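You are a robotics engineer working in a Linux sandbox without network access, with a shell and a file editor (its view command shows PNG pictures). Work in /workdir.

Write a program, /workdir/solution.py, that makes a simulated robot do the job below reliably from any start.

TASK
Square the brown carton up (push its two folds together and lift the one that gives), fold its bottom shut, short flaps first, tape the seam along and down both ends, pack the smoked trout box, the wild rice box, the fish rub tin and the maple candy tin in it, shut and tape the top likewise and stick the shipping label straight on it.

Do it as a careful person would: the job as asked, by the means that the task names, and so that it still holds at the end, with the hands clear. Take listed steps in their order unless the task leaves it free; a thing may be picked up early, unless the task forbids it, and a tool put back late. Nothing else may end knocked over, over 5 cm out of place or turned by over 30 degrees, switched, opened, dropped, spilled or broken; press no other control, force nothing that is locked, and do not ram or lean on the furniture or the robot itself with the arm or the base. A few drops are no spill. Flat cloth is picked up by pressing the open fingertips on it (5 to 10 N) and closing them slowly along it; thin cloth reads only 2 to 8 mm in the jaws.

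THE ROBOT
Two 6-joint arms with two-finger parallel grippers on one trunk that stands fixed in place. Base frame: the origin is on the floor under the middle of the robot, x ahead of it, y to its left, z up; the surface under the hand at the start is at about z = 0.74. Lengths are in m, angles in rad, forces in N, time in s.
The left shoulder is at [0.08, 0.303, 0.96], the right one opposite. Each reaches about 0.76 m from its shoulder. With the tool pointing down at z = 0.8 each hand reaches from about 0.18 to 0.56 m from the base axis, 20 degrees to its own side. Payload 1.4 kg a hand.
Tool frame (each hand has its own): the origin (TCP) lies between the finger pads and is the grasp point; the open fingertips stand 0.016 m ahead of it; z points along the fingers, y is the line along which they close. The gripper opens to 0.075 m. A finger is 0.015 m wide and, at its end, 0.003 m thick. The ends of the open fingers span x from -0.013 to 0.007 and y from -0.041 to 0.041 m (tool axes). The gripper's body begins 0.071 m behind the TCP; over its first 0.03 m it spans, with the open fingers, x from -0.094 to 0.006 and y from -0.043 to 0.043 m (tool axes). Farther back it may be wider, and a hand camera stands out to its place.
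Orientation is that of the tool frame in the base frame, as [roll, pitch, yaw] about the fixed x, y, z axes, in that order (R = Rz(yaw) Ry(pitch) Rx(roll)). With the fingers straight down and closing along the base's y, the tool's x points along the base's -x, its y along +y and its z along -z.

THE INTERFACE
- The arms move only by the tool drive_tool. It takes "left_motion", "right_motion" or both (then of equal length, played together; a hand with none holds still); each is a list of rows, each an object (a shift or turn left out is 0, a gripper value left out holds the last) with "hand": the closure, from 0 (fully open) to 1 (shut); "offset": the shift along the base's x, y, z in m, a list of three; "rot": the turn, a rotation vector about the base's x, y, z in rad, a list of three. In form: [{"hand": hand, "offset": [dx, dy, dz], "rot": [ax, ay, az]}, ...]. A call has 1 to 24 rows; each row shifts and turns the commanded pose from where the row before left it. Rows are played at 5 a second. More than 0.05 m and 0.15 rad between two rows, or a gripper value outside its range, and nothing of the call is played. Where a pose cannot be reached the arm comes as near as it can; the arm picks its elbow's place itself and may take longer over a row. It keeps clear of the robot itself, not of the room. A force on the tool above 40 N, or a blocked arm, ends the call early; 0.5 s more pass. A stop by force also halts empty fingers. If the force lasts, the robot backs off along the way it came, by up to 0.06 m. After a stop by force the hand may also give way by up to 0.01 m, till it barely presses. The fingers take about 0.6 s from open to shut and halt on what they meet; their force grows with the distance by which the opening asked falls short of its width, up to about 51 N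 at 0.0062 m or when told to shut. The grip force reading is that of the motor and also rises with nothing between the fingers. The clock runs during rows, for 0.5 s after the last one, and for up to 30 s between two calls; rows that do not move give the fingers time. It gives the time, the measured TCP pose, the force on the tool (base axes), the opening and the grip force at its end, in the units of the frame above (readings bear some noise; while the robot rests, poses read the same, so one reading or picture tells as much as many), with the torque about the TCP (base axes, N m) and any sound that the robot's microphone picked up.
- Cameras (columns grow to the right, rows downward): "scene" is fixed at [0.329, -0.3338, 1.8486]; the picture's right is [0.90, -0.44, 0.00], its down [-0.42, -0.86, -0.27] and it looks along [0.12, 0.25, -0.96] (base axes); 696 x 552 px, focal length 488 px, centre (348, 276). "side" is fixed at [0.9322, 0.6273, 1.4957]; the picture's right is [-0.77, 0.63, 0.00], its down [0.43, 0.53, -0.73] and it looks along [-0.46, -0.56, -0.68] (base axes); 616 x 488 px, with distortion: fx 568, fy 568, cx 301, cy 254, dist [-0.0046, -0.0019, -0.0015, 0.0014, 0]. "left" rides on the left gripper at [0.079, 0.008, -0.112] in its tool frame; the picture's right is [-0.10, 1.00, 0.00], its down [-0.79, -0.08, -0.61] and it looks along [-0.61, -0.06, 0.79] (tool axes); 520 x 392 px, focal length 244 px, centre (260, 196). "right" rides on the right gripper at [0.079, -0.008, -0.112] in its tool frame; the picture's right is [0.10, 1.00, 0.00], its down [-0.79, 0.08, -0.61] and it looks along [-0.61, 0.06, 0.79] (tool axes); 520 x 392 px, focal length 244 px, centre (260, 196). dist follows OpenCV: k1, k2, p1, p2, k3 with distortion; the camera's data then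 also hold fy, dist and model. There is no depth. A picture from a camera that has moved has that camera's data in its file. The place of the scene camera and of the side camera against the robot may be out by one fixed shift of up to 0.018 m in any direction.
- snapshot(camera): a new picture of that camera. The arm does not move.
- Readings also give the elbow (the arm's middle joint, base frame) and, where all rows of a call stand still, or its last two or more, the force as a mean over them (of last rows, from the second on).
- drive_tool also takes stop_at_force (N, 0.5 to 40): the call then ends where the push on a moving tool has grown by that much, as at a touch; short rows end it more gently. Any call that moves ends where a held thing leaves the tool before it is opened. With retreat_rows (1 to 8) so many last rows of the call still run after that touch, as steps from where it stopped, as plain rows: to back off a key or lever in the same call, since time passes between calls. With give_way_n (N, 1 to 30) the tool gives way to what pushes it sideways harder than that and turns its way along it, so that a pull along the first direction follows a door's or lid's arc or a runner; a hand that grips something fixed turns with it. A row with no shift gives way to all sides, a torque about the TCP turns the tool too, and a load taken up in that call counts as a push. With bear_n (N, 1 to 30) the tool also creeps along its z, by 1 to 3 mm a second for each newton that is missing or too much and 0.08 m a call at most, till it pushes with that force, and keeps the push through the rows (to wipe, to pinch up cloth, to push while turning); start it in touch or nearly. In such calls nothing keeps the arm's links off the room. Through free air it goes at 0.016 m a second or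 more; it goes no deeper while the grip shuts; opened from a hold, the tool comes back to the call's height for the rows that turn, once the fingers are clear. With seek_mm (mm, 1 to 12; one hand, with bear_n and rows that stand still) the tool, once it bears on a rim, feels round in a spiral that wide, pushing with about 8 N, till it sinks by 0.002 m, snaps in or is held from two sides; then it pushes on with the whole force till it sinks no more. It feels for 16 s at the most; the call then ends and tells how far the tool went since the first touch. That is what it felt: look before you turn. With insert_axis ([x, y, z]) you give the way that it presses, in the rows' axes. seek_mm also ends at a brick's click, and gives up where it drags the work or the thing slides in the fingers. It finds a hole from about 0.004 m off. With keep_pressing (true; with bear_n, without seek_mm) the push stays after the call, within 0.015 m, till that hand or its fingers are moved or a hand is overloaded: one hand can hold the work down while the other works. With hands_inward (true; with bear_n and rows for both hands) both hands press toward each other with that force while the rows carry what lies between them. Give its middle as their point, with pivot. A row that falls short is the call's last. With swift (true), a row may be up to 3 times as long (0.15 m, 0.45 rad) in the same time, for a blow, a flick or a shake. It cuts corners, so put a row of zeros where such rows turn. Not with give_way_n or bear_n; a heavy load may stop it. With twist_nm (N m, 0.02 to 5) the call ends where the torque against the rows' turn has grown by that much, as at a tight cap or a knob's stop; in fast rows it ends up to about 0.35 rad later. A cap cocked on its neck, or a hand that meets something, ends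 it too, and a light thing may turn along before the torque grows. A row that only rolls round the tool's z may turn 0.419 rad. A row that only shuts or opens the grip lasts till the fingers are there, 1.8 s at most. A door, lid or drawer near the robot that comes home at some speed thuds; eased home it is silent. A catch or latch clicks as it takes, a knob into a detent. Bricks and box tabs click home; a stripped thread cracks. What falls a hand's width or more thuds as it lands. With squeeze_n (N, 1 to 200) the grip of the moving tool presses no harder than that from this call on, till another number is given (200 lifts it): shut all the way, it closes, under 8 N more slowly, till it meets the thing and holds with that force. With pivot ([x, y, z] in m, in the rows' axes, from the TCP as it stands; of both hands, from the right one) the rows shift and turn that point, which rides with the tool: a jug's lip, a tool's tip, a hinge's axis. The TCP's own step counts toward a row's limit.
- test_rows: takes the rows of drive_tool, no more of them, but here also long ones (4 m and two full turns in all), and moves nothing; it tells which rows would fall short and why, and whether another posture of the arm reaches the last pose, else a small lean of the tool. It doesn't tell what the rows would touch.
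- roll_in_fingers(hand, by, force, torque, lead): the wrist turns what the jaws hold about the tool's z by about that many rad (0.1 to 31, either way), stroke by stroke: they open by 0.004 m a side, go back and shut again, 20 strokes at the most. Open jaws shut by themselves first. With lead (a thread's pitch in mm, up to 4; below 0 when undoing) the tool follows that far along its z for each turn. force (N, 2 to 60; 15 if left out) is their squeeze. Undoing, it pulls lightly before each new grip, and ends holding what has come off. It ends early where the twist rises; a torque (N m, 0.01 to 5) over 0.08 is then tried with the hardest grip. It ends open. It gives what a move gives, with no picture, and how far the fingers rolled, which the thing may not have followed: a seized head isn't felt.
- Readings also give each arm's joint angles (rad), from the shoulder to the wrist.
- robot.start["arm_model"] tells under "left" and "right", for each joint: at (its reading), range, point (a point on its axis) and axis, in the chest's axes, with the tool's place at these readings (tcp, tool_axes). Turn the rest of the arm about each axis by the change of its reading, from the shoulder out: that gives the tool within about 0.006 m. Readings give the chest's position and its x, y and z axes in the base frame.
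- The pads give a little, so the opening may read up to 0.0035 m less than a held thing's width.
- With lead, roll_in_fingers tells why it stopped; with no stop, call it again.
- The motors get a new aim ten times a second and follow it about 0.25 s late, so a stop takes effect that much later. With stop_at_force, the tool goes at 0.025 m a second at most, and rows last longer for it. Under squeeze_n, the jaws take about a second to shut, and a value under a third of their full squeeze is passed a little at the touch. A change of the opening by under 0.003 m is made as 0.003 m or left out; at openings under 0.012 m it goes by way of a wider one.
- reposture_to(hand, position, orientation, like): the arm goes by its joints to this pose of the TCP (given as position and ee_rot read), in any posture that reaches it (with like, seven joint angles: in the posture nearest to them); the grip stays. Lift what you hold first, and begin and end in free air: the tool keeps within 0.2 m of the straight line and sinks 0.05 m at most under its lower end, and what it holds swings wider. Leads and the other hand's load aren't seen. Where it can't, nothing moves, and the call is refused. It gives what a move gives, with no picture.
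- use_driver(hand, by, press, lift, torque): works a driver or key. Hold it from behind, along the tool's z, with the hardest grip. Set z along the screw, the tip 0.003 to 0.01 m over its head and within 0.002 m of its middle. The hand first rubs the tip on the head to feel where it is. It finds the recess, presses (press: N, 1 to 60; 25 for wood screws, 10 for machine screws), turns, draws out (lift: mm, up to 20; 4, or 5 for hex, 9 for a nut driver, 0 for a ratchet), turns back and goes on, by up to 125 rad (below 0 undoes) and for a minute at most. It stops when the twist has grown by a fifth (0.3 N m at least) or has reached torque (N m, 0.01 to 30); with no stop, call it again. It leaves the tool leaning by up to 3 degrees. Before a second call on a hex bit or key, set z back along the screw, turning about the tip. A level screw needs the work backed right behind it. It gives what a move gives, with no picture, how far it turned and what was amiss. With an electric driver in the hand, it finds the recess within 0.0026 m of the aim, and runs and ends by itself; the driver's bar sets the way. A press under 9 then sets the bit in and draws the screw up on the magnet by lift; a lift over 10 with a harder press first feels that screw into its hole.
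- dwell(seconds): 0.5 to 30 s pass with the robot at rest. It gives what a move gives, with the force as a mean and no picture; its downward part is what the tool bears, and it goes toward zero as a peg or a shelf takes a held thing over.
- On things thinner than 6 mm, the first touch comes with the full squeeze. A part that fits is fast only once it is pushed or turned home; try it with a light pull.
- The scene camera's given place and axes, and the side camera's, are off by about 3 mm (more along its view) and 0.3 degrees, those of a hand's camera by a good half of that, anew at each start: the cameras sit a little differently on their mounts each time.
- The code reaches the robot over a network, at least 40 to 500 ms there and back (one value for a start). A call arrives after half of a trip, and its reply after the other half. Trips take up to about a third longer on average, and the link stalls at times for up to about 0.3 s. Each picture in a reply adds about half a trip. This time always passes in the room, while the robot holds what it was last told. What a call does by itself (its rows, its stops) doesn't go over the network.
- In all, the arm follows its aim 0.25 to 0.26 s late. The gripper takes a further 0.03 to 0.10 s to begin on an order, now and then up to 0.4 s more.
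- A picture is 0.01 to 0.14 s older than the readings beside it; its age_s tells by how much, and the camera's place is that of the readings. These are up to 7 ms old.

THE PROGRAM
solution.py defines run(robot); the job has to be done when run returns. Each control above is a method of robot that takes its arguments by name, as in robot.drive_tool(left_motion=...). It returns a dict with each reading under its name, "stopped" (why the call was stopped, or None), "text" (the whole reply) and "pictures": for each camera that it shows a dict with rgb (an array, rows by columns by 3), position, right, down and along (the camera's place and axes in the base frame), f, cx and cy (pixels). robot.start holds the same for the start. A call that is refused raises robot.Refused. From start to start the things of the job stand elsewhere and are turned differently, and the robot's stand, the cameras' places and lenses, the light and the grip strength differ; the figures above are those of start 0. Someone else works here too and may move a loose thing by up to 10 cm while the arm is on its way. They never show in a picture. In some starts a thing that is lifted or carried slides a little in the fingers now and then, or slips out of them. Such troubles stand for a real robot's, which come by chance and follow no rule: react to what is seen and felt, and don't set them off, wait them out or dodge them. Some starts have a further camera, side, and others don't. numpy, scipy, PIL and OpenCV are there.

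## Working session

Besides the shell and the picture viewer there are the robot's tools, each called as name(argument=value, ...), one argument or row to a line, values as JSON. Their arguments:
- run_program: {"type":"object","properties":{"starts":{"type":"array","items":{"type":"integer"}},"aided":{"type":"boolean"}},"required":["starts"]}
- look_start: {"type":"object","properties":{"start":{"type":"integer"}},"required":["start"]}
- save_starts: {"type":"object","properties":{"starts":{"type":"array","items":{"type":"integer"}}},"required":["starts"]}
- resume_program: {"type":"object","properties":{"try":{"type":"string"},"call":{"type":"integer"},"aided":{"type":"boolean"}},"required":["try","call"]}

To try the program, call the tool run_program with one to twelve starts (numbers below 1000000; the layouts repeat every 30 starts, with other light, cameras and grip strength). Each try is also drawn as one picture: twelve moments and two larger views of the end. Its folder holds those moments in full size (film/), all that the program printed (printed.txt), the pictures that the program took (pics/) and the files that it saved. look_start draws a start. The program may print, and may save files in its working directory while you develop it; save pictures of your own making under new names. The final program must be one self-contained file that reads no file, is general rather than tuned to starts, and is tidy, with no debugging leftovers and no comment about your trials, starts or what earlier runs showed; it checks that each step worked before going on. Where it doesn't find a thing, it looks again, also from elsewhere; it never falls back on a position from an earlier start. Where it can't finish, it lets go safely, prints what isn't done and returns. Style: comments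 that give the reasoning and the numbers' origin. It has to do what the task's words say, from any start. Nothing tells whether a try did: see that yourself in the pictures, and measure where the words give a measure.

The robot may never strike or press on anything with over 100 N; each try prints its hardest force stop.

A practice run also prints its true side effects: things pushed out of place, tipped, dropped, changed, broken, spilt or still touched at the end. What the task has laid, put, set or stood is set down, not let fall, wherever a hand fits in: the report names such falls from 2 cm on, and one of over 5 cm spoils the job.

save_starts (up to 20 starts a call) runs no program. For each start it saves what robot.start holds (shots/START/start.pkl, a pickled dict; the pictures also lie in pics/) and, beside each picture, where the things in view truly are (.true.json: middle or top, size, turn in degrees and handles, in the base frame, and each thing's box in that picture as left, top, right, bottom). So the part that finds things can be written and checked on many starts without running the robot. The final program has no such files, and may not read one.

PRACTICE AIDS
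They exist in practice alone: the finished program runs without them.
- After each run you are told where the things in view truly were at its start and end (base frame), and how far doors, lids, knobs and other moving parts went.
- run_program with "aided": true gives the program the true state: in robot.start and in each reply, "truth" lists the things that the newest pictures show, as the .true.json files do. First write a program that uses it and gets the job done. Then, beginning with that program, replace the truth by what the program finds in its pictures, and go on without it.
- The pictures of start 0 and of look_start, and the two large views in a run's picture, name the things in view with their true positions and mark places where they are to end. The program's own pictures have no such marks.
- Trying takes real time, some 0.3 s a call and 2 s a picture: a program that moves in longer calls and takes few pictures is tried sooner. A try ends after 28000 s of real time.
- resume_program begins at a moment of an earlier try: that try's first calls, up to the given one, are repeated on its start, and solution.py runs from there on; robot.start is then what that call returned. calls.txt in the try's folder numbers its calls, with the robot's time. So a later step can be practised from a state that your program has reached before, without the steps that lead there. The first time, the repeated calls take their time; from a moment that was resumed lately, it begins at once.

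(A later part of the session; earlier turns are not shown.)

```bash
cd /workdir && cat parts/00_head.py parts/10_geometry.py parts/20_motion.py
```

```text
"""Square up a carton, shut and tape its bottom, pack it, shut and tape its top, and label it.

Lengths are in m, forces in N, headings and tilts in degrees, joint angles in rad.
A carton's heading h is the direction across it: ahead(h) points to its far long
wall and ahead(h + 90) along the seam, to the robot's left.
"""
import itertools
import math
import re
from collections import namedtuple

import cv2
import numpy as np
from scipy import ndimage, optimize

# ---------------------------------------------------------------- geometry

X, Y, Z = np.eye(3)
ZERO = np.zeros(3)
SIDE = {"left": 1, "right": -1}
TABLE = 0.74


class Failed(Exception):
    """A step did not work."""


def vec(*values):
    return np.array(values, float)


def norm(v):
    return float(np.linalg.norm(v))


def unit(v):
    return v / np.linalg.norm(v)


def at_height(p, z):
    return vec(p[0], p[1], z)


def ahead(heading):
    a = math.radians(heading)
    return vec(math.cos(a), math.sin(a), 0)


def heading_of(v):
    return math.degrees(math.atan2(v[1], v[0]))


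def wrap(angle, period=360):
    return (angle + period / 2) % period - period / 2


def spin(rotation_vector):
    return cv2.Rodrigues(np.asarray(rotation_vector, float))[0]


def rotvec(R):
    return cv2.Rodrigues(R)[0].ravel()


def turn(axis, degrees):
    return spin(axis * math.radians(degrees))


def frame(z, x):
    """Axes with the given z, and with x as near to the given x as can be."""
    z = unit(z)
    x = unit(x - z * (x @ z))
    return np.stack([x, np.cross(z, x), z], 1)


DOWN = frame(-Z, -X)


def down(yaw=0, pitch=0, roll=0):
    """Fingers down, their tips leaning by pitch towards ahead(yaw) and by roll to its left."""
    return turn(Z, yaw) @ turn(X, roll) @ turn(Y, -pitch) @ DOWN


def tip_at(p, R, x=0.0, y=0.0):
    """The TCP that brings the point (x, y) of the fingers' ends, 0.016 ahead of it, to p."""
    return p - R @ vec(x, y, 0.016)


def closure(opening):
    return 1 - opening / 0.075


# ---------------------------------------------------------------- kinematics

# The chain of robot.start["arm_model"], with the upper arm upright and the rest pointing ahead
# at zero. Its third joint is fixed, which leaves six. Each link is the one after its joint.
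JOINT_AXES = (Z, Y, Y, Y, Z, X)
LINKS = (vec(0.02, 0, 0), vec(0, 0, 0.264), vec(0.245, 0, 0.06), vec(0.074, 0, 0), ZERO,
         vec(0.1663, 0, -0.044))
TOOL_AT_ZERO = frame(X, -Z)
LOWEST = vec(-2.5, -1.536, -1.536, -1.536, -1.536, -2.059)
HIGHEST = vec(2.5, 2.059, 1.483, 1.536, 1.536, 2.059)
STRETCH = 0.514  # from shoulder to wrist, with the elbow 0.2 rad short of straight
CAMERA = vec(0.087, 0, -0.122)  # in the tool frame: its housing, a ball of 0.017 m
PLATE_EDGE = 0.16  # the plate that bears the arms ends here; it spans y = +-0.45 at z = 0.85


def shoulder(hand):
    return vec(0.06, 0.3 * SIDE[hand], 0.96)


def chain(hand, q):
    """The TCP, the tool's axes, and a point and the direction of each joint's axis."""
    p, R, points, axes = shoulder(hand), np.eye(3), [], []
    for angle, axis, link in zip(q, JOINT_AXES, LINKS):
        points.append(p)
        axes.append(R @ axis)
        R = R @ spin(axis * angle)
        p = p + R @ link
    return p, R @ TOOL_AT_ZERO, np.array(points), np.array(axes)


def forward(hand, q):
    return chain(hand, q)[:2]


def inverse(hand, p, R):
    """Joint angles for a pose, or for the nearest at full stretch; and the reach that is to spare."""
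    M = R @ TOOL_AT_ZERO.T
    x, y, z = p - M @ LINKS[5] - shoulder(hand)
    azimuth = math.atan2(y, x)
    M = spin(-Z * azimuth) @ M
    pitch = math.atan2(-M[2, 0], M[0, 0])
    out = math.hypot(x, y) - LINKS[0][0] - LINKS[3][0] * math.cos(pitch)
    up = z + LINKS[3][0] * math.sin(pitch)
    upper, fore = LINKS[1][2], math.hypot(*LINKS[2])
    distance = math.hypot(out, up)
    bend = math.acos(max(-1, (min(distance, STRETCH) ** 2 - upper ** 2 - fore ** 2) / (2 * upper * fore)))
    lift = math.atan2(out, up) - math.atan2(fore * math.sin(bend), upper + fore * math.cos(bend))
    elbow = bend - math.atan2(LINKS[2][0], LINKS[2][2])
    q = vec(azimuth, lift, elbow, wrap(pitch - lift - elbow, 2 * math.pi),
            math.asin(max(-1, min(1, M[1, 0]))), math.atan2(-M[1, 2], M[1, 1]))
    return q, STRETCH - distance


def joint_torques(hand, q, forces):
    """The joints' torques from forces, given as (place in the tool's frame, force)."""
    p, R, points, axes = chain(hand, q)
    return sum((np.cross(p + R @ place - points, force) * axes).sum(1) for place, force in forces)


# ---------------------------------------------------------------- motion

# A joint trails its command by torque / STIFFNESS and by its FRICTION band: both follow from
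# commanded against read joint angles. Beyond the reading it gives way by FLEX, as the hand
# cameras show. The hand's weight, and its place in the tool frame, serve only for that sag.
STIFFNESS = vec(80, 80, 80, 10, 10, 10)
FRICTION = vec(0.0045, 0.009, 0.008, 0.008, 0.009, 0.007)
FLEX = np.radians([0, 0.1, 0.09, 0.4, 0.8, 0])
HAND_WEIGHT = (vec(-0.032, 0, -0.11), -7.5 * Z)
FINGERTIPS = vec(0, 0, 0.012)

# A waypoint: the true pose, the closure, and the force to press with. None keeps the last.
Way = namedtuple("Way", "p R grip push", defaults=[None] * 4)


class Arm:
    """One arm: turns true poses into commands, and readings into true poses."""

    def __init__(self, hand, reading):
        self.hand = hand
        self.offsets, self.shift = np.zeros(6), ZERO  # true less read; set by calibrate()
        self.load, self.contact = (ZERO, 0.0), FINGERTIPS
        self.origin = None  # the pose at which it took what it carries
        self.push = ZERO
        self.update(reading)
        self.restart()

    def update(self, reading):
        roll, pitch, yaw = reading[self.hand + "_ee_rot"]
        self.read_pose = (vec(*reading[self.hand + "_position"]),
                          spin(Z * yaw) @ spin(Y * pitch) @ spin(X * roll))
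        self.read_q = inverse(self.hand, *self.read_pose)[0]
        self.opening = reading[self.hand + "_grip_width"]

    def restart(self):
        """Go on from where the arm is: after a stop, that is also the robot's command."""
        self.sent, self.push = self.read_pose, ZERO
        self.rubbing, self.trim = np.zeros(6), np.zeros(6)
        self.q = self.true_q()
        self.p, self.R = self.pose()

    def effort(self, q):
        place, weight = self.load
        return joint_torques(self.hand, q, [(self.contact, self.push), (place, weight * Z)])

    def sag(self, q):
        return FLEX * (joint_torques(self.hand, q, [HAND_WEIGHT]) - self.effort(q))

    def true_q(self):
        return self.read_q + self.offsets + self.sag(self.read_q)

    def pose(self):
        p, R = forward(self.hand, self.true_q())
        return p + self.shift, R

    def lag(self):
        """Where the TCP is, less where it should be."""
        return self.pose()[0] - self.p

    def carry(self, mass_at, weight):
        """Bear a weight that hangs at this point from here on."""
        self.load = (self.R.T @ (mass_at - self.p), weight)

    def aim(self, p, R, push):
        """The pose to command so that the tool comes to rest at p, R and presses with push."""
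        q = inverse(self.hand, p - self.shift, R)[0]
        # A joint's friction changes sides within 0.002 rad of turning back.
        self.rubbing = np.clip(self.rubbing + (q - self.q) / 0.002, -1, 1)
        self.trim = self.trim * math.exp(-norm(q - self.q) / 0.8)  # it holds near where it was found
        self.q, self.p, self.R, self.push = q, p, R, push
        rest = q - self.offsets - self.sag(q)
        lead = self.effort(q) / STIFFNESS + FRICTION * self.rubbing + self.trim
        # The robot takes an arm that stays 0.1 m behind its command for blocked.
        lead *= 0.085 / max(0.085, norm(forward(self.hand, rest + lead)[0] - forward(self.hand, rest)[0]))
        return forward(self.hand, np.clip(rest + lead, LOWEST + 0.005, HIGHEST - 0.005))

    def margin(self, p, R):
        """How far a pose is from the arm's limits, in rad; 0.01 m counts as 0.08 rad."""
        q, spare = inverse(self.hand, p - self.shift, R)
        x, y, z = p + R @ CAMERA
        clear = max(x - PLATE_EDGE - 0.015, abs(y) - 0.47, z - 1.04)  # of the plate and the shoulder
        return min((q - self.offsets - LOWEST).min(), (HIGHEST - q + self.offsets).min(), 8 * spare, 8 * clear)

    def leaned(self, p, R):
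        """R, leaned away from the shoulder by as little as it takes to reach p with ease."""
        axis = np.cross(unit(at_height(p - shoulder(self.hand), 0)), Z)
        return max((turn(axis, lean) @ R for lean in range(0, 62, 2)), key=lambda Q: min(self.margin(p, Q), 0.12))

    def raised(self, p, R, grip=None):
        """A waypoint in free air, where the tool may lean if it has to."""
        return Way(p, self.leaned(p, R), grip, ZERO)

    def rise(self, z):
        return self.raised(at_height(self.p, max(z, self.p[2])), self.R)

    def swing(self, *goals):
        """Waypoints that go to each goal by turning all joints evenly."""
        q, ways = self.q, []
        for goal in goals:
            end = inverse(self.hand, goal.p - self.shift, goal.R)[0]
            for f in np.linspace(0, 1, 2 + int(np.abs(end - q).max() / 0.12))[1:]:
                p, R = forward(self.hand, q + (end - q) * f)
                ways.append(Way(p + self.shift, R, goal.grip, ZERO))
            q = end
        return ways


class Rig:
    """Both arms and the cameras."""

    def __init__(self, robot):
        self.robot = robot
        self.arms = {hand: Arm(hand, robot.start) for hand in SIDE}
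        self.left, self.right = self.arms["left"], self.arms["right"]
        self.mounts = {camera: np.zeros(6) for camera in ("scene", *SIDE)}
        self.heard, self.doubted = "", []

    def call(self, control, **arguments):
        try:
            reply = getattr(self.robot, control)(**arguments)
        except self.robot.Refused as refusal:
            raise Failed(f"a call was refused ({refusal})")
        if "left_position" in reply:
            for arm in self.arms.values():
                arm.update(reply)
        self.heard += " ".join(line for line in reply["text"].splitlines() if "heard" in line)
        return reply

    def move(self, left=None, right=None, step=0.03, swivel=0.11, hold=0):
        """Lead the hands through their waypoints in step, then stay for hold rows."""
        lists = {self.arms[hand]: ways if isinstance(ways, list) else [ways]
                 for hand, ways in (("left", left), ("right", right)) if ways is not None}
        rows = []
        for ways in itertools.zip_longest(*lists.values(), fillvalue=Way()):
            legs, count = {}, 1
            for arm, way in zip(lists, ways):
                shift = ZERO if way.p is None else way.p - arm.p
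                twist = ZERO if way.R is None else rotvec(way.R @ arm.R.T)
                extra = ZERO if way.push is None else way.push - arm.push
                legs[arm] = (arm.p, arm.R, arm.push, shift, twist, extra, way.grip)
                # Forces grow by 2 N a row at most.
                count = max(count, math.ceil(max(norm(shift) / step, norm(twist) / swivel,
                                                 norm(extra) / 2) - 1e-6))
            for f in np.arange(1, count + 1) / count:
                rows.append({arm: (*arm.aim(p + shift * f, spin(twist * f) @ R, push + extra * f), grip)
                             for arm, (p, R, push, shift, twist, extra, grip) in legs.items()})
        self.play(rows + rows[-1:] * hold)

    def play(self, rows):
        """Send commanded poses, in calls of 24 rows of at most 0.05 m and 0.15 rad."""
        jolts = 0
        while rows:
            motions, sources, done = {arm: [] for arm in rows[0]}, [], 0
            while done < len(rows) and len(sources) < 24:
                gaps = {arm: (p - arm.sent[0], rotvec(R @ arm.sent[1].T), grip)
                        for arm, (p, R, grip) in rows[done].items()}
                parts = max(1, *(math.ceil(max(norm(shift) / 0.049, norm(twist) / 0.148))
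                                 for shift, twist, _ in gaps.values()))
                for arm, (shift, twist, grip) in gaps.items():
                    row = {"offset": (shift / parts).tolist(), "rot": (twist / parts).tolist()}
                    motions[arm].append(row if grip is None else dict(row, hand=float(grip)))
                    arm.sent = (arm.sent[0] + shift / parts, spin(twist / parts) @ arm.sent[1])
                sources.append(done)
                done += parts == 1
            reply = self.call("drive_tool", **{arm.hand + "_motion": m for arm, m in motions.items()})
            stopped = reply["stopped"] or ("out of reach" if "out of reach" in reply["text"] else "")
            row = re.search(r"row (\d+)", stopped)
            jolts += "passed its limit" in stopped
            # A held thing "leaves" when a flap slides off the fingers, too; true losses show in
            # the opening. And arms this soft reach the force limit only in the jolt of a touch.
            if row and ("held thing left" in stopped or "passed its limit" in stopped and jolts == 1):
                for arm in motions:
                    arm.sent = arm.read_pose
                done = sources[int(row.group(1)) - 1]
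            elif stopped:
                for arm in motions:
                    arm.restart()
                raise Failed(f"an arm stopped ({stopped})")
            rows = rows[done:]

    def travel(self, left=None, right=None):
        """A quick move through free air."""
        self.move(left, right, step=0.045, swivel=0.14)

    def settle(self, *hands):
        """In free air: take out what the joints' friction has left, down to 2 mm and a degree."""
        for _ in range(2):
            ways = {}
            for hand in hands:
                arm = self.arms[hand]
                p, R = arm.pose()
                if norm(p - arm.p) > 0.002 or norm(rotvec(R @ arm.R.T)) > 0.015:
                    error = arm.q - arm.true_q()
                    off = np.abs(error) > 0.002
                    arm.rubbing = np.where(off, np.sign(error), arm.rubbing)
                    arm.trim = np.clip(arm.trim + np.where(off, 0.8 * error, 0), -0.04, 0.04)
                    ways[hand] = Way()
            if ways:
                self.move(**ways)

    def park(self, *hands):
        """Beside the trunk, where the scene camera sees past the arms."""
        goals = {hand: Way(vec(0.16, 0.58 * SIDE[hand], 1.0), down(75 * SIDE[hand])) for hand in hands}
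        ways = {hand: self.arms[hand].swing(goal) for hand, goal in goals.items()
                if norm(self.arms[hand].p - goal.p) > 0.02}
        if ways:
            self.travel(**ways)

    def look(self, camera="scene"):
        picture = self.call("snapshot", camera=camera)["pictures"][camera]
        view = View(picture, self.arms.get(camera))
        return view.corrected(self.mounts[camera], self.arms.get(camera))


class View:
    """A picture and its camera. Axes: right, down, along."""

    def __init__(self, picture, arm):
        self.rgb, self.f = np.asarray(picture["rgb"]), picture["f"]
        self.centre = vec(picture["cx"], picture["cy"]) - 0.5  # counted from a pixel's middle
        self.p, self.R = vec(*picture["position"]), frame(vec(*picture["along"]), vec(*picture["right"]))
        self.hand = arm.hand if arm else None
        if arm:
            p, R = arm.read_pose
            self.mount = (R.T @ (self.p - p), R.T @ self.R)
            self.q = arm.read_q + arm.sag(arm.read_q)
        else:
            self.mount = (self.p, self.R)

    def place(self, error, offsets=None, shift=None):
        """The camera's pose for an error (shift, turn) of its mount and for its arm's errors."""
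        p, R = self.mount[0] + error[:3], spin(error[3:]) @ self.mount[1]
        if self.hand:
            tcp, tool = forward(self.hand, self.q + offsets)
            return tcp + shift + tool @ p, tool @ R
        return p, R

    def corrected(self, error, arm):
        self.p, self.R = self.place(error, arm.offsets, arm.shift) if arm else self.place(error)
        return self

    def project(self, points):
        seen = (np.asarray(points) - self.p) @ self.R
        return self.centre + self.f * seen[..., :2] / np.maximum(seen[..., 2:], 0.01)

    def bearings(self, pixels):
        flat = (np.asarray(pixels, float) - self.centre) / self.f
        rays = np.concatenate([flat, np.ones_like(flat[..., :1])], -1)
        return rays / np.linalg.norm(rays, axis=-1, keepdims=True)

    def on_plane(self, pixels, z):
        rays = self.bearings(pixels) @ self.R.T
        return self.p + rays * (z - self.p[2]) / rays[..., 2:]
```

```bash
cd /workdir && cat parts/30_calibration.py parts/40_vision.py parts/45_carton_vision.py
```

```text
# ---------------------------------------------------------------- calibration

# The joints read up to some degrees off and the scene camera is shifted. Both follow from
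# pictures of the same things from many postures, by a bundle adjustment.

# The shut fingers and the gripper's body, as a hand camera sees them.
HAND_IN_PICTURE = np.array([(259, 145), (303, 175), (348, 240), (353, 285), (408, 285), (413, 392),
                            (121, 392), (111, 285), (181, 280), (186, 230), (231, 175)])


def level(yaw, dip, roll):
    """Fingers towards ahead(yaw), dipping a little; roll 0 has the camera below them."""
    z = turn(ahead(yaw + 90), dip) @ ahead(yaw)
    return turn(z, roll) @ frame(z, -Z)


# For the left hand; the right takes their mirror images. They work each wrist joint through
# its range, and keep 0.15 m over the things on the table and 0.1 m short of the leaflet.
LOOKOUTS = [(vec(0.25, 0.35, 1.0), down()), (vec(0.40, 0.45, 0.97), down(20, 15)),
            (vec(0.40, 0.28, 0.95), down(70, 10)), (vec(0.38, 0.15, 1.0), down(0, 20)),
            (vec(0.42, 0.0, 1.0), down(-90, 40)), (vec(0.40, 0.10, 0.93), down(0, 10, -30)),
            (vec(0.42, 0.05, 0.95), level(-70, 25, 60)), (vec(0.45, 0.05, 1.0), level(0, 20, 60)),
            (vec(0.45, 0.2, 1.0), level(0, 30, -60))]


def lookout(hand, p, R):
    mirror = np.diag([1, SIDE[hand], 1])
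    return Way(mirror @ p, mirror @ R @ mirror, 1)


def features(view):
    mask = np.full(view.rgb.shape[:2], 255, np.uint8)
    if view.hand:
        cv2.fillPoly(mask, [HAND_IN_PICTURE], 0)
    sift = cv2.SIFT_create(1500, contrastThreshold=0.025)
    points, marks = sift.detectAndCompute(cv2.cvtColor(view.rgb, cv2.COLOR_RGB2GRAY), mask)
    if len(points) < 12:
        return np.zeros((0, 3)), np.zeros((0, 128), np.float32)
    # SIFT doubles the picture first, which shifts its points by a quarter of a pixel.
    return view.bearings([vec(*k.pt) - 0.25 for k in points]), np.sqrt(marks / marks.sum(1, keepdims=True))


def matches(view_a, found_a, view_b, found_b):
    """Pairs of features that are alike, and that fit one motion near the one that was read."""
    (rays_a, marks_a), (rays_b, marks_b) = found_a, found_b
    if not len(rays_a) or not len(rays_b):
        return []
    distance = 1 - marks_a @ marks_b.T
    i, j = np.arange(len(rays_a)), distance.argmin(1)
    best, second = np.partition(distance, 1, axis=1)[:, :2].T
    normals = np.cross(rays_a @ view_a.R.T, view_b.p - view_a.p)
    miss = np.abs((normals * (rays_b[j] @ view_b.R.T)).sum(1)) / (np.linalg.norm(normals, axis=1) + 1e-9)
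    good = (distance.argmin(0)[j] == i) & (best < 0.64 * second) & (miss < 0.12)
    i, j = i[good], j[good]
    if len(i) < 12:
        return []
    _, fits = cv2.findEssentialMat(rays_a[i, :2] / rays_a[i, 2:], rays_b[j, :2] / rays_b[j, 2:],
                                   np.eye(3), cv2.RANSAC, 0.999, 0.005)
    if fits is None or np.count_nonzero(fits) < 12:
        return []
    return list(zip(i[fits.ravel() > 0], j[fits.ravel() > 0]))


def tracks(views):
    """Points seen in three views or more: for each sighting, its point, view and bearing."""
    found = [features(view) for view in views]
    groups = {}
    for a, b in itertools.combinations(range(len(views)), 2):
        for i, j in matches(views[a], found[a], views[b], found[b]):
            joined = groups.get((a, i), frozenset([(a, i)])) | groups.get((b, j), {(b, j)})
            groups.update(dict.fromkeys(joined, joined))
    groups = [g for g in set(groups.values()) if len(g) >= 3 and len(dict(g)) == len(g)]
    if len(groups) < 40:
        raise Failed("too little is seen to calibrate the arms")
    sightings = [(k, v, found[v][0][i]) for k, group in enumerate(groups) for v, i in group]
    return [np.array(column) for column in zip(*sightings)]


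def adjust(views):
    """The errors that explain the views best, and the median miss in pixels that remains.

    Each camera gets 15 numbers: its mount's shift and turn, its arm's joint offsets and shift.
    """
    point, seen_in, bearing = tracks(views)
    focal = np.array([view.f for view in views])[seen_in]
    block = {None: 0, "left": 1, "right": 2}
    # How large they may be, after the robot's description. The scene camera has no arm.
    of_hand = [0.0015] * 3 + [0.003] * 3 + [0.01] * 3 + [0.04] * 3 + [0.015] * 3
    spread = np.array([[0.01] * 3 + [0.005] * 3 + [0] * 9, of_hand, of_hand])
    free = spread > 0
    homes = {hand: inverse(hand, vec(0.35, 0.3 * side, 0.9), DOWN)[0] for hand, side in SIDE.items()}

    def errors(x):
        table = np.zeros(spread.shape)
        table[free] = x * spread[free]
        return table

    def misses(x, weight):
        table = errors(x)
        poses = [view.place(*np.split(table[block[view.hand]], [6, 12])) for view in views]
        origin, axes = (np.array(column)[seen_in] for column in zip(*poses))
        rays = np.einsum("nij,nj->ni", axes, bearing)
        across = (np.eye(3) - rays[:, :, None] * rays[:, None]) * weight[:, None, None]
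        normal, side = np.zeros((point.max() + 1, 3, 3)), np.zeros((point.max() + 1, 3, 1))
        np.add.at(normal, point, across)
        np.add.at(side, point, across @ origin[..., None])
        sight = np.linalg.solve(normal + 1e-3 * np.eye(3), side)[point, :, 0] - origin
        depth = (sight * rays).sum(1)
        return np.cross(sight, rays) * (focal / np.linalg.norm(sight, axis=1))[:, None], depth

    def residuals(x, trust, weight):
        # Pictures leave open a shift of everything together. The arms settle it: ahead of its
        # shoulder, fingers down, a TCP is where it reads but for some millimetres.
        drift = []
        for hand, q in homes.items():
            _, offsets, shift = np.split(errors(x)[block[hand]], [6, 12])
            drift.append(forward(hand, q + offsets)[0] + shift - forward(hand, q)[0] - HOME_BIAS)
        return np.concatenate([(misses(x, weight)[0] * np.sqrt(trust)[:, None]).ravel() / 0.5,
                               np.ravel(drift) / 0.0015, x])

    x, weight = np.zeros(free.sum()), focal ** 2
    for scale in (20, 20, 8, 8, 3, 3, 1.5, 1.5, 1, 1):  # pixels; wrong matches fade out with it
        miss, depth = misses(x, weight)
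        trust = (depth > 0) / (1 + (miss ** 2).sum(1) / scale ** 2) ** 2 + 1e-6
        weight = trust * (focal / np.clip(depth, 0.1, 5)) ** 2
        r = residuals(x, trust, weight)
        slopes = np.stack([residuals(x + d, trust, weight) - r for d in np.eye(len(x)) * 1e-3], 1) / 1e-3
        x = x - np.linalg.solve(slopes.T @ slopes, slopes.T @ r)
    return errors(x), np.median(np.linalg.norm(misses(x, weight)[0], axis=1))


HOME_BIAS = vec(0.002, 0, 0.003)


def calibrate(rig):
    """Correct the arms and the cameras; return all the views that were taken for it."""
    rig.park(*SIDE)
    views = [rig.look()]
    for hand in SIDE:
        for p, R in LOOKOUTS:
            ways = rig.arms[hand].swing(lookout(hand, p, R))
            rig.travel(**{hand: ways + [Way(), Way()]})  # two rows to come to rest
            views.append(rig.look(hand))
        rig.park(hand)
    table, miss = adjust(views)
    if miss > 1:
        raise Failed("the cameras could not be calibrated")
    for camera, row in zip(("scene", *SIDE), table):
        rig.mounts[camera] = row[:6]
        if camera in SIDE:
            arm = rig.arms[camera]
            arm.offsets, arm.shift = row[6:12], row[12:]
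            arm.q, (arm.p, arm.R) = arm.true_q(), arm.pose()
    return [view.corrected(rig.mounts[view.hand or "scene"], rig.arms.get(view.hand)) for view in views]


# ---------------------------------------------------------------- finding things

# Where a thing is: its reference point on the table and its heading.
Place = namedtuple("Place", "p heading")
Good = namedtuple("Good", "name colour length width height")
TROUT = Good("smoked trout box", "red", 0.12, 0.052, 0.028)
RICE = Good("wild rice box", "green", 0.10, 0.05, 0.036)
FISH_RUB = Good("fish rub tin", "yellow", 0.053, 0.053, 0.039)
MAPLE = Good("maple candy tin", "blue", 0.053, 0.053, 0.039)
GOODS = (TROUT, RICE, FISH_RUB, MAPLE)

# The carton: half its length and width, the height of its walls, the depth of its flaps.
HALF_L, HALF_W, WALL, FLAP = 0.11, 0.08, 0.101, 0.08
FLAT_HALF = (WALL / 2 + FLAP, HALF_L + HALF_W)

# The gun lying on its side, from its handle's middle, with x towards the roller.
GUN_AXIS = TABLE + 0.029
ROLL, ROLLER = vec(0.131, 0.027, 0), vec(0.238, -0.033, 0)
LABEL_HEIGHT = TABLE + 0.075


class Colours:
    """A view's colours against the blue table's, which takes out the cast and the exposure."""

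    def __init__(self, view):
        logs = np.log(cv2.GaussianBlur(view.rgb.astype(np.float32), (0, 0), 0.7) + 8)
        x, y = np.meshgrid(np.linspace(0.33, 0.75, 40), np.linspace(-0.62, 0.62, 100))
        table = sample(logs, view.project(np.stack([x, y, 0 * x + TABLE], -1))).reshape(-1, 3)
        table = table[(table[:, 2] - table[:, 0] > 0.1) & (table[:, 0] > math.log(50))]
        logs -= np.median(table, 0) if len(table) else np.median(logs, (0, 1))
        warm, light = logs[..., 0] - logs[..., 2], logs.mean(-1)
        green = logs[..., 1] - (logs[..., 0] + logs[..., 2]) / 2
        self.light = light
        # Each bound lies between the two colours that it parts. Grey is at a warmth of 0.25.
        table = (np.abs(warm) < 0.13) & (np.abs(green) < 0.06) & (np.abs(light + 0.15) < 0.45)
        # White print on blue blends to the table's colour, but only in thin lines.
        self.table = cv2.morphologyEx(table.astype(np.uint8), cv2.MORPH_OPEN, np.ones((5, 5), np.uint8)) > 0
        # Glare pales a colour but leaves its hue: red is at 5 degrees, the tape roll 30, the
        # carton 33, yellow 45, green 123 and blue -142. The table has a fullness of 0.22.
        r, g, b = np.moveaxis(np.exp(logs + vec(-0.125, 0, 0.125)), -1, 0)
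        hue = np.degrees(np.arctan2(math.sqrt(3) * (g - b), 2 * r - g - b))
        full = 1 - np.minimum(np.minimum(r, g), b) / np.maximum(np.maximum(r, g), b)
        self.blue = (np.abs(hue + 142) < 20) & (full > 0.33)
        self.red = (np.abs(hue) < 17) & (full > 0.35)
        self.green = (np.abs(hue - 120) < 45) & (full > 0.12) & (light > -1.1)
        self.yellow = (np.abs(hue - 50) < 10) & (full > 0.5)
        self.tan = (np.abs(hue - 30) < 10) & (full > 0.28)
        self.orange = self.tan & (full > 0.56)
        self.brown = self.tan & ~self.orange
        self.white = (light > 0.33) & (warm < 0.48)
        self.dark = (light < -0.1) & (warm > 0.1) & (warm < 0.5) & (np.abs(green) < 0.08)


def sample(image, pixels):
    pixels = pixels.astype(np.float32)
    return cv2.remap(image.astype(np.float32), pixels[..., 0], pixels[..., 1], cv2.INTER_LINEAR)


def block(half_x, half_y, bottom, top):
    return np.array(list(itertools.product((-half_x, half_x), (-half_y, half_y), (bottom, top))))


def drum(radius, bottom, top):
    return np.array([at_height(ahead(a) * radius, z) for a in range(0, 360, 24) for z in (bottom, top)])


def is_tin(good):
    return good.length == good.width


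def shape_of(good):
    """A shape is a list of convex solids, each given by its corners."""
    if is_tin(good):
        return [drum(good.width / 2, 0, good.height)]
    return [block(good.length / 2, good.width / 2, 0, good.height)]


GUN_SHAPE = [block(0.066, 0.012, 0.016, 0.042) + X * 0.005, drum(0.055, 0.005, 0.053) + ROLL]
LABEL_SHAPE = [block(0.057, 0.038, LABEL_HEIGHT - TABLE, LABEL_HEIGHT - TABLE)]
FLAT_SHAPE = [block(*FLAT_HALF, 0.001, 0.01)]


def placed(shape, x, y, heading):
    R = turn(Z, heading)
    return [solid @ R.T + (x, y, TABLE) for solid in shape]


def put(shape, place):
    return placed(shape, *place.p[:2], place.heading)


def outline(view, solids):
    """The solids' picture: a window of the view, and how much of each pixel in it they cover."""
    pixels = [np.clip(view.project(solid), -2000, 2000) for solid in solids]
    size = view.rgb.shape[1::-1]
    low = np.clip(np.vstack(pixels).min(0) - 1, 0, np.subtract(size, 1)).astype(int)
    high = np.clip(np.vstack(pixels).max(0) + 3, low + 1, size).astype(int)
    mask = np.zeros((high - low)[::-1], np.uint8)
    for corners in pixels:
        cv2.fillConvexPoly(mask, cv2.convexHull(((corners - low) * 16).astype(np.int32)), 255, cv2.LINE_AA, 4)
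    return np.s_[low[1]:high[1], low[0]:high[0]], mask * np.float32(1 / 255)


def covered(view, image, solids):
    window, mask = outline(view, solids)
    return float((image[window] * mask).sum())


def share(view, image, solids):
    """The mean of an image over the solids, counting what is outside the view as nothing."""
    whole = max(cv2.contourArea(cv2.convexHull(view.project(solid).astype(np.float32))) for solid in solids)
    return covered(view, image, solids) / max(outline(view, solids)[1].sum(), whole, 1)


def climb(score, start, steps, halvings=5):
    """Pattern search for a maximum, in ever smaller steps."""
    best, value = np.array(start, float), score(start)
    for size in 0.5 ** np.arange(halvings):
        for _ in range(30):
            before = value
            for step in np.vstack([np.diag(steps), -np.diag(steps)]) * size:
                trial = score(best + step)
                if trial > value:
                    best, value = best + step, trial
            if value == before:
                break
    return best, value


def fit_shape(view, evidence, shape, seed, headings):
    """The place near seed where the shape covers most evidence, tried from several headings."""
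    evidence = cv2.GaussianBlur(evidence.astype(np.float32), (0, 0), 1.0)

    def score(pose):
        return covered(view, evidence, placed(shape, *pose))

    starts = sorted(((*seed(heading)[:2], heading) for heading in headings), key=score)[-2:]
    (x, y, heading), _ = max((climb(score, start, (0.008, 0.008, 6)) for start in starts), key=lambda r: r[1])
    return Place(vec(x, y, TABLE), heading)


def blobs(view, mask, z, least, gap=0.012):
    """The middles at height z of a mask's patches on the table, largest first. least is in m2."""
    pixel = norm(view.p - view.on_plane(view.centre, z)) / view.f
    near = cv2.dilate(mask.astype(np.uint8), np.ones((int(gap / pixel) + 1,) * 2, np.uint8))
    count, labels = cv2.connectedComponents(near)
    points = view.on_plane(np.c_[columns, rows], z)
    inside = (np.abs(points[:, 0] - 0.5) < 0.33) & (np.abs(points[:, 1]) < 0.8)
    points, labels = points[inside], labels[rows, columns][inside]
    areas = np.bincount(labels, (np.linalg.norm(points - view.p, axis=1) / view.f) ** 2, count)
    return [points[labels == k].mean(0) for k in np.argsort(-areas) if areas[k] > least]


def spot_good(view, good):
    colours = Colours(view)
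    own = getattr(colours, good.colour)
    # The print and the lid's rim count a little; what belongs to other things counts against.
    evidence = np.where(own, 1, np.where(colours.table | colours.brown, -1, np.where(colours.dark, 0, 0.6)))
    shape = shape_of(good)
    for middle in blobs(view, own, TABLE + good.height * 0.8, 0.0003)[:4]:
        place = fit_shape(view, evidence, shape, lambda _: middle, [0] if is_tin(good) else range(0, 180, 15))
        solids = put(shape, place)
        around = put([shape[0] * (1.7, 1.7, 1)], place)
        # The gun is blue too: its handle runs on past a tin's rim, and its hub lies in the roll.
        gun = good is MAPLE and (covered(view, own, around) > 1.3 * covered(view, own, solids)
                                 or share(view, colours.orange, around) > 0.12)
        if not gun and share(view, own, solids) > 0.15 and share(view, evidence, solids) > 0.5:
            return place
    return None


def spot_gun(view):
    """By the blue hub in its roll of tape, and the blue handle beside that."""
    colours = Colours(view)
    evidence = np.where(colours.orange | colours.blue, 1, np.where(colours.table, -1, np.where(colours.brown, 0, 0.3)))
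    for middle in blobs(view, colours.blue, TABLE + 0.055, 0.0008, gap=0.002)[:5]:
        if share(view, colours.tan, placed([drum(0.052, 0.053, 0.053)], *middle[:2], 0)) > 0.2:
            place = fit_shape(view, evidence, GUN_SHAPE, lambda h: middle - turn(Z, h) @ ROLL, range(-180, 180, 6))
            handle, roll = put(GUN_SHAPE, place)
            if (share(view, colours.blue, [handle]) > 0.15 and share(view, colours.table, [handle]) < 0.25
                    and share(view, colours.tan | colours.blue, [roll]) > 0.6):
                return place
    return None


def spot_label(view):
    """Its heading points along it away from the robot: the end that stands out is the near one."""
    colours = Colours(view)
    for middle in blobs(view, colours.white, LABEL_HEIGHT, 0.003, gap=0.004)[:6]:
        # Close the print, which is thinner than 12 mm.
        size = int(0.012 * view.f / norm(middle - view.p)) // 2 * 2 + 1
        paper = cv2.morphologyEx(colours.white.astype(np.uint8), cv2.MORPH_CLOSE, np.ones((size, size), np.uint8))
        place = fit_shape(view, paper * 2.0 - 1, LABEL_SHAPE, lambda _: middle, range(-90, 90, 15))
        inner, outer = (put([LABEL_SHAPE[0] * (k, k, 1)], place) for k in (1, 1.4))
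        # It is the one white patch of just its size that has the black feeder around it.
        if (share(view, paper, inner) > 0.85 and covered(view, paper, outer) < 1.12 * covered(view, paper, inner)
                and share(view, colours.dark, outer) > 0.12):
            return Place(place.p, wrap(place.heading, 180))
    return None


def table_in_view(view, colours):
    """The pixels that have the table behind them. The floor around it is as brown as the carton."""
    mask = np.zeros(colours.table.shape, np.uint8)
    patches, count = ndimage.label(colours.table)
    if count:
        sizes = np.bincount(patches[colours.table])
        rows, columns = np.nonzero(sizes[patches] > 0.05 * sizes.max())
        cv2.fillConvexPoly(mask, cv2.convexHull(np.c_[columns, rows].astype(np.int32)), 1)
    return mask > 0


def spot_flat(view):
    """The flat carton's middle, headed so that its short upper panel is on the left."""
    colours = Colours(view)
    card = colours.brown & table_in_view(view, colours)
    evidence = np.where(colours.table, -1, card)
    solid = cv2.erode(card.astype(np.uint8), np.ones((7, 7), np.uint8)) > 0
    for middle in blobs(view, solid, TABLE + 0.01, 0.02)[:2]:
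        place = fit_shape(view, evidence, FLAT_SHAPE, lambda _: middle, range(-90, 90, 10))
        if share(view, evidence, put(FLAT_SHAPE, place)) > 0.5:
            # The slots between the upper flaps are dark lines 0.03 m to the left of the middle.
            def slots(heading):
                grid = np.array([[(x, y, 0.01) for x in (-0.115, -0.1, -0.085, -0.07, 0.07, 0.085, 0.1, 0.115)]
                                 for y in np.arange(0.02, 0.041, 0.001)])
                lines = sample(colours.light, view.project(placed([grid], *place.p[:2], heading)[0]))
                return (lines - np.median(lines, 0)).mean(1).min()

            return Place(place.p, wrap(min((place.heading, place.heading + 180), key=slots)))
    return None


def carton_evidence(view):
    """Card in any light counts for the carton and bare table against it; the rest may hide either."""
    colours = Colours(view)
    return np.where(colours.table, -1.0, colours.tan * table_in_view(view, colours))


def lying_tube(slant):
    """Squared up and still lying; slant is the short walls' angle from the table."""
    foot = block(FLAT_HALF[0], HALF_L + 0.002, 0, 0)
    return [np.vstack([foot, foot + turn(X, -slant) @ Y * -2 * HALF_W + Z * 0.004])]


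def standing(rim, angles, skew=0.0):
    """The walls up to the rim, and the near, far, right and left flaps, folded in by angles."""
    sides = ((-X, HALF_W, HALF_L), (X, HALF_W, HALF_L), (-Y, HALF_L, HALF_W), (Y, HALF_L, HALF_W))
    solids = []
    for (out, distance, half), angle in zip(sides, angles):
        hinge = out * (distance + 0.001) + np.outer((-half, half), np.cross(Z, out)) + Z * (rim - TABLE)
        a = math.radians(angle)
        solids.append(np.vstack([hinge, hinge * (1, 1, 0)]))
        solids.append(np.vstack([hinge, hinge + FLAP * (Z * math.cos(a) - out * math.sin(a))]))
    if rim < TABLE + WALL + FLAP / 2:  # upright, it has its bottom
        solids.append(block(HALF_W, HALF_L, 0, 0.008))
    return [solid + np.outer(solid[:, 0], Y) * math.radians(skew) for solid in solids]


def shut(top):
    return [block(HALF_W + 0.002, HALF_L + 0.002, 0, top - TABLE)]


def fit_carton(view, shape, guess, extras=(), spreads=(), reach=0.12):
    """Fit shape(*extras) near the guess. Each extra may stray by about its spread.

    Returns the place, the extras, and the share of the outline that is card less that which is table.
    """
    evidence = cv2.GaussianBlur(carton_evidence(view).astype(np.float32), (0, 0), 1.0)
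    pixel = norm(view.p - guess.p) / view.f

    def score(x):
        strain = (((x[3:] - np.array(extras)) / spreads) ** 2).sum() if extras else 0
        return covered(view, evidence, placed(shape(*x[3:]), *x[:3])) * pixel ** 2 - 2e-5 * strain

    shifts = np.arange(-reach, reach + 0.001, 0.03)
    starts = [vec(guess.p[0] + dx, guess.p[1] + dy, guess.heading, *extras) for dx in shifts for dy in shifts]
    x, _ = climb(score, max(starts, key=score), (0.012, 0.012, 6, *spreads), halvings=6)
    return Place(vec(*x[:2], TABLE), x[2]), x[3:], share(view, evidence, placed(shape(*x[3:]), *x[:3]))


def lookout_over(hand, p):
    """A pose, above all that stands on the table, from which the hand's camera sees p."""
    out = at_height(p - shoulder(hand), 0)
    reach = np.clip(norm(out) - 0.08, 0.2, 0.36)
    pitch = math.degrees(math.atan2(norm(out) - reach, 1.0 - TABLE))
    return Way(at_height(shoulder(hand) + unit(out) * reach, 1.0), down(heading_of(out), pitch), 0)


def find(rig, what, spot, hand, near=(), view=None):
    """Look from above; failing that, with the hand's camera, where it was and over its side."""
    found = spot(view or rig.look())
    others = [vec(x, y * SIDE[hand], TABLE) for x, y in ((0.45, 0.45), (0.3, 0.35), (0.6, 0.3), (0.35, 0.6))]
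    for p in [*near, *others]:
        if not found:
            rig.travel(**{hand: rig.arms[hand].swing(lookout_over(hand, p)) + [Way(), Way()]})
            found = spot(rig.look(hand))
    rig.park(hand)
    if not found:
        raise Failed(f"the {what} is nowhere to be seen")
    return found


def still_there(rig, shape, place, camera="scene"):
    """Whatever hides part of a thing, bare table shows in its outline only if it was moved.

    Glare can look like table, so a place at which the thing was then found again is trusted.
    """
    if any(norm(place.p - p) < 0.006 for p in rig.doubted):
        return True
    view = rig.look(camera)
    if share(view, Colours(view).table, put(shape, place)) < 0.12:
        return True
    rig.doubted.append(place.p)
    return False
```

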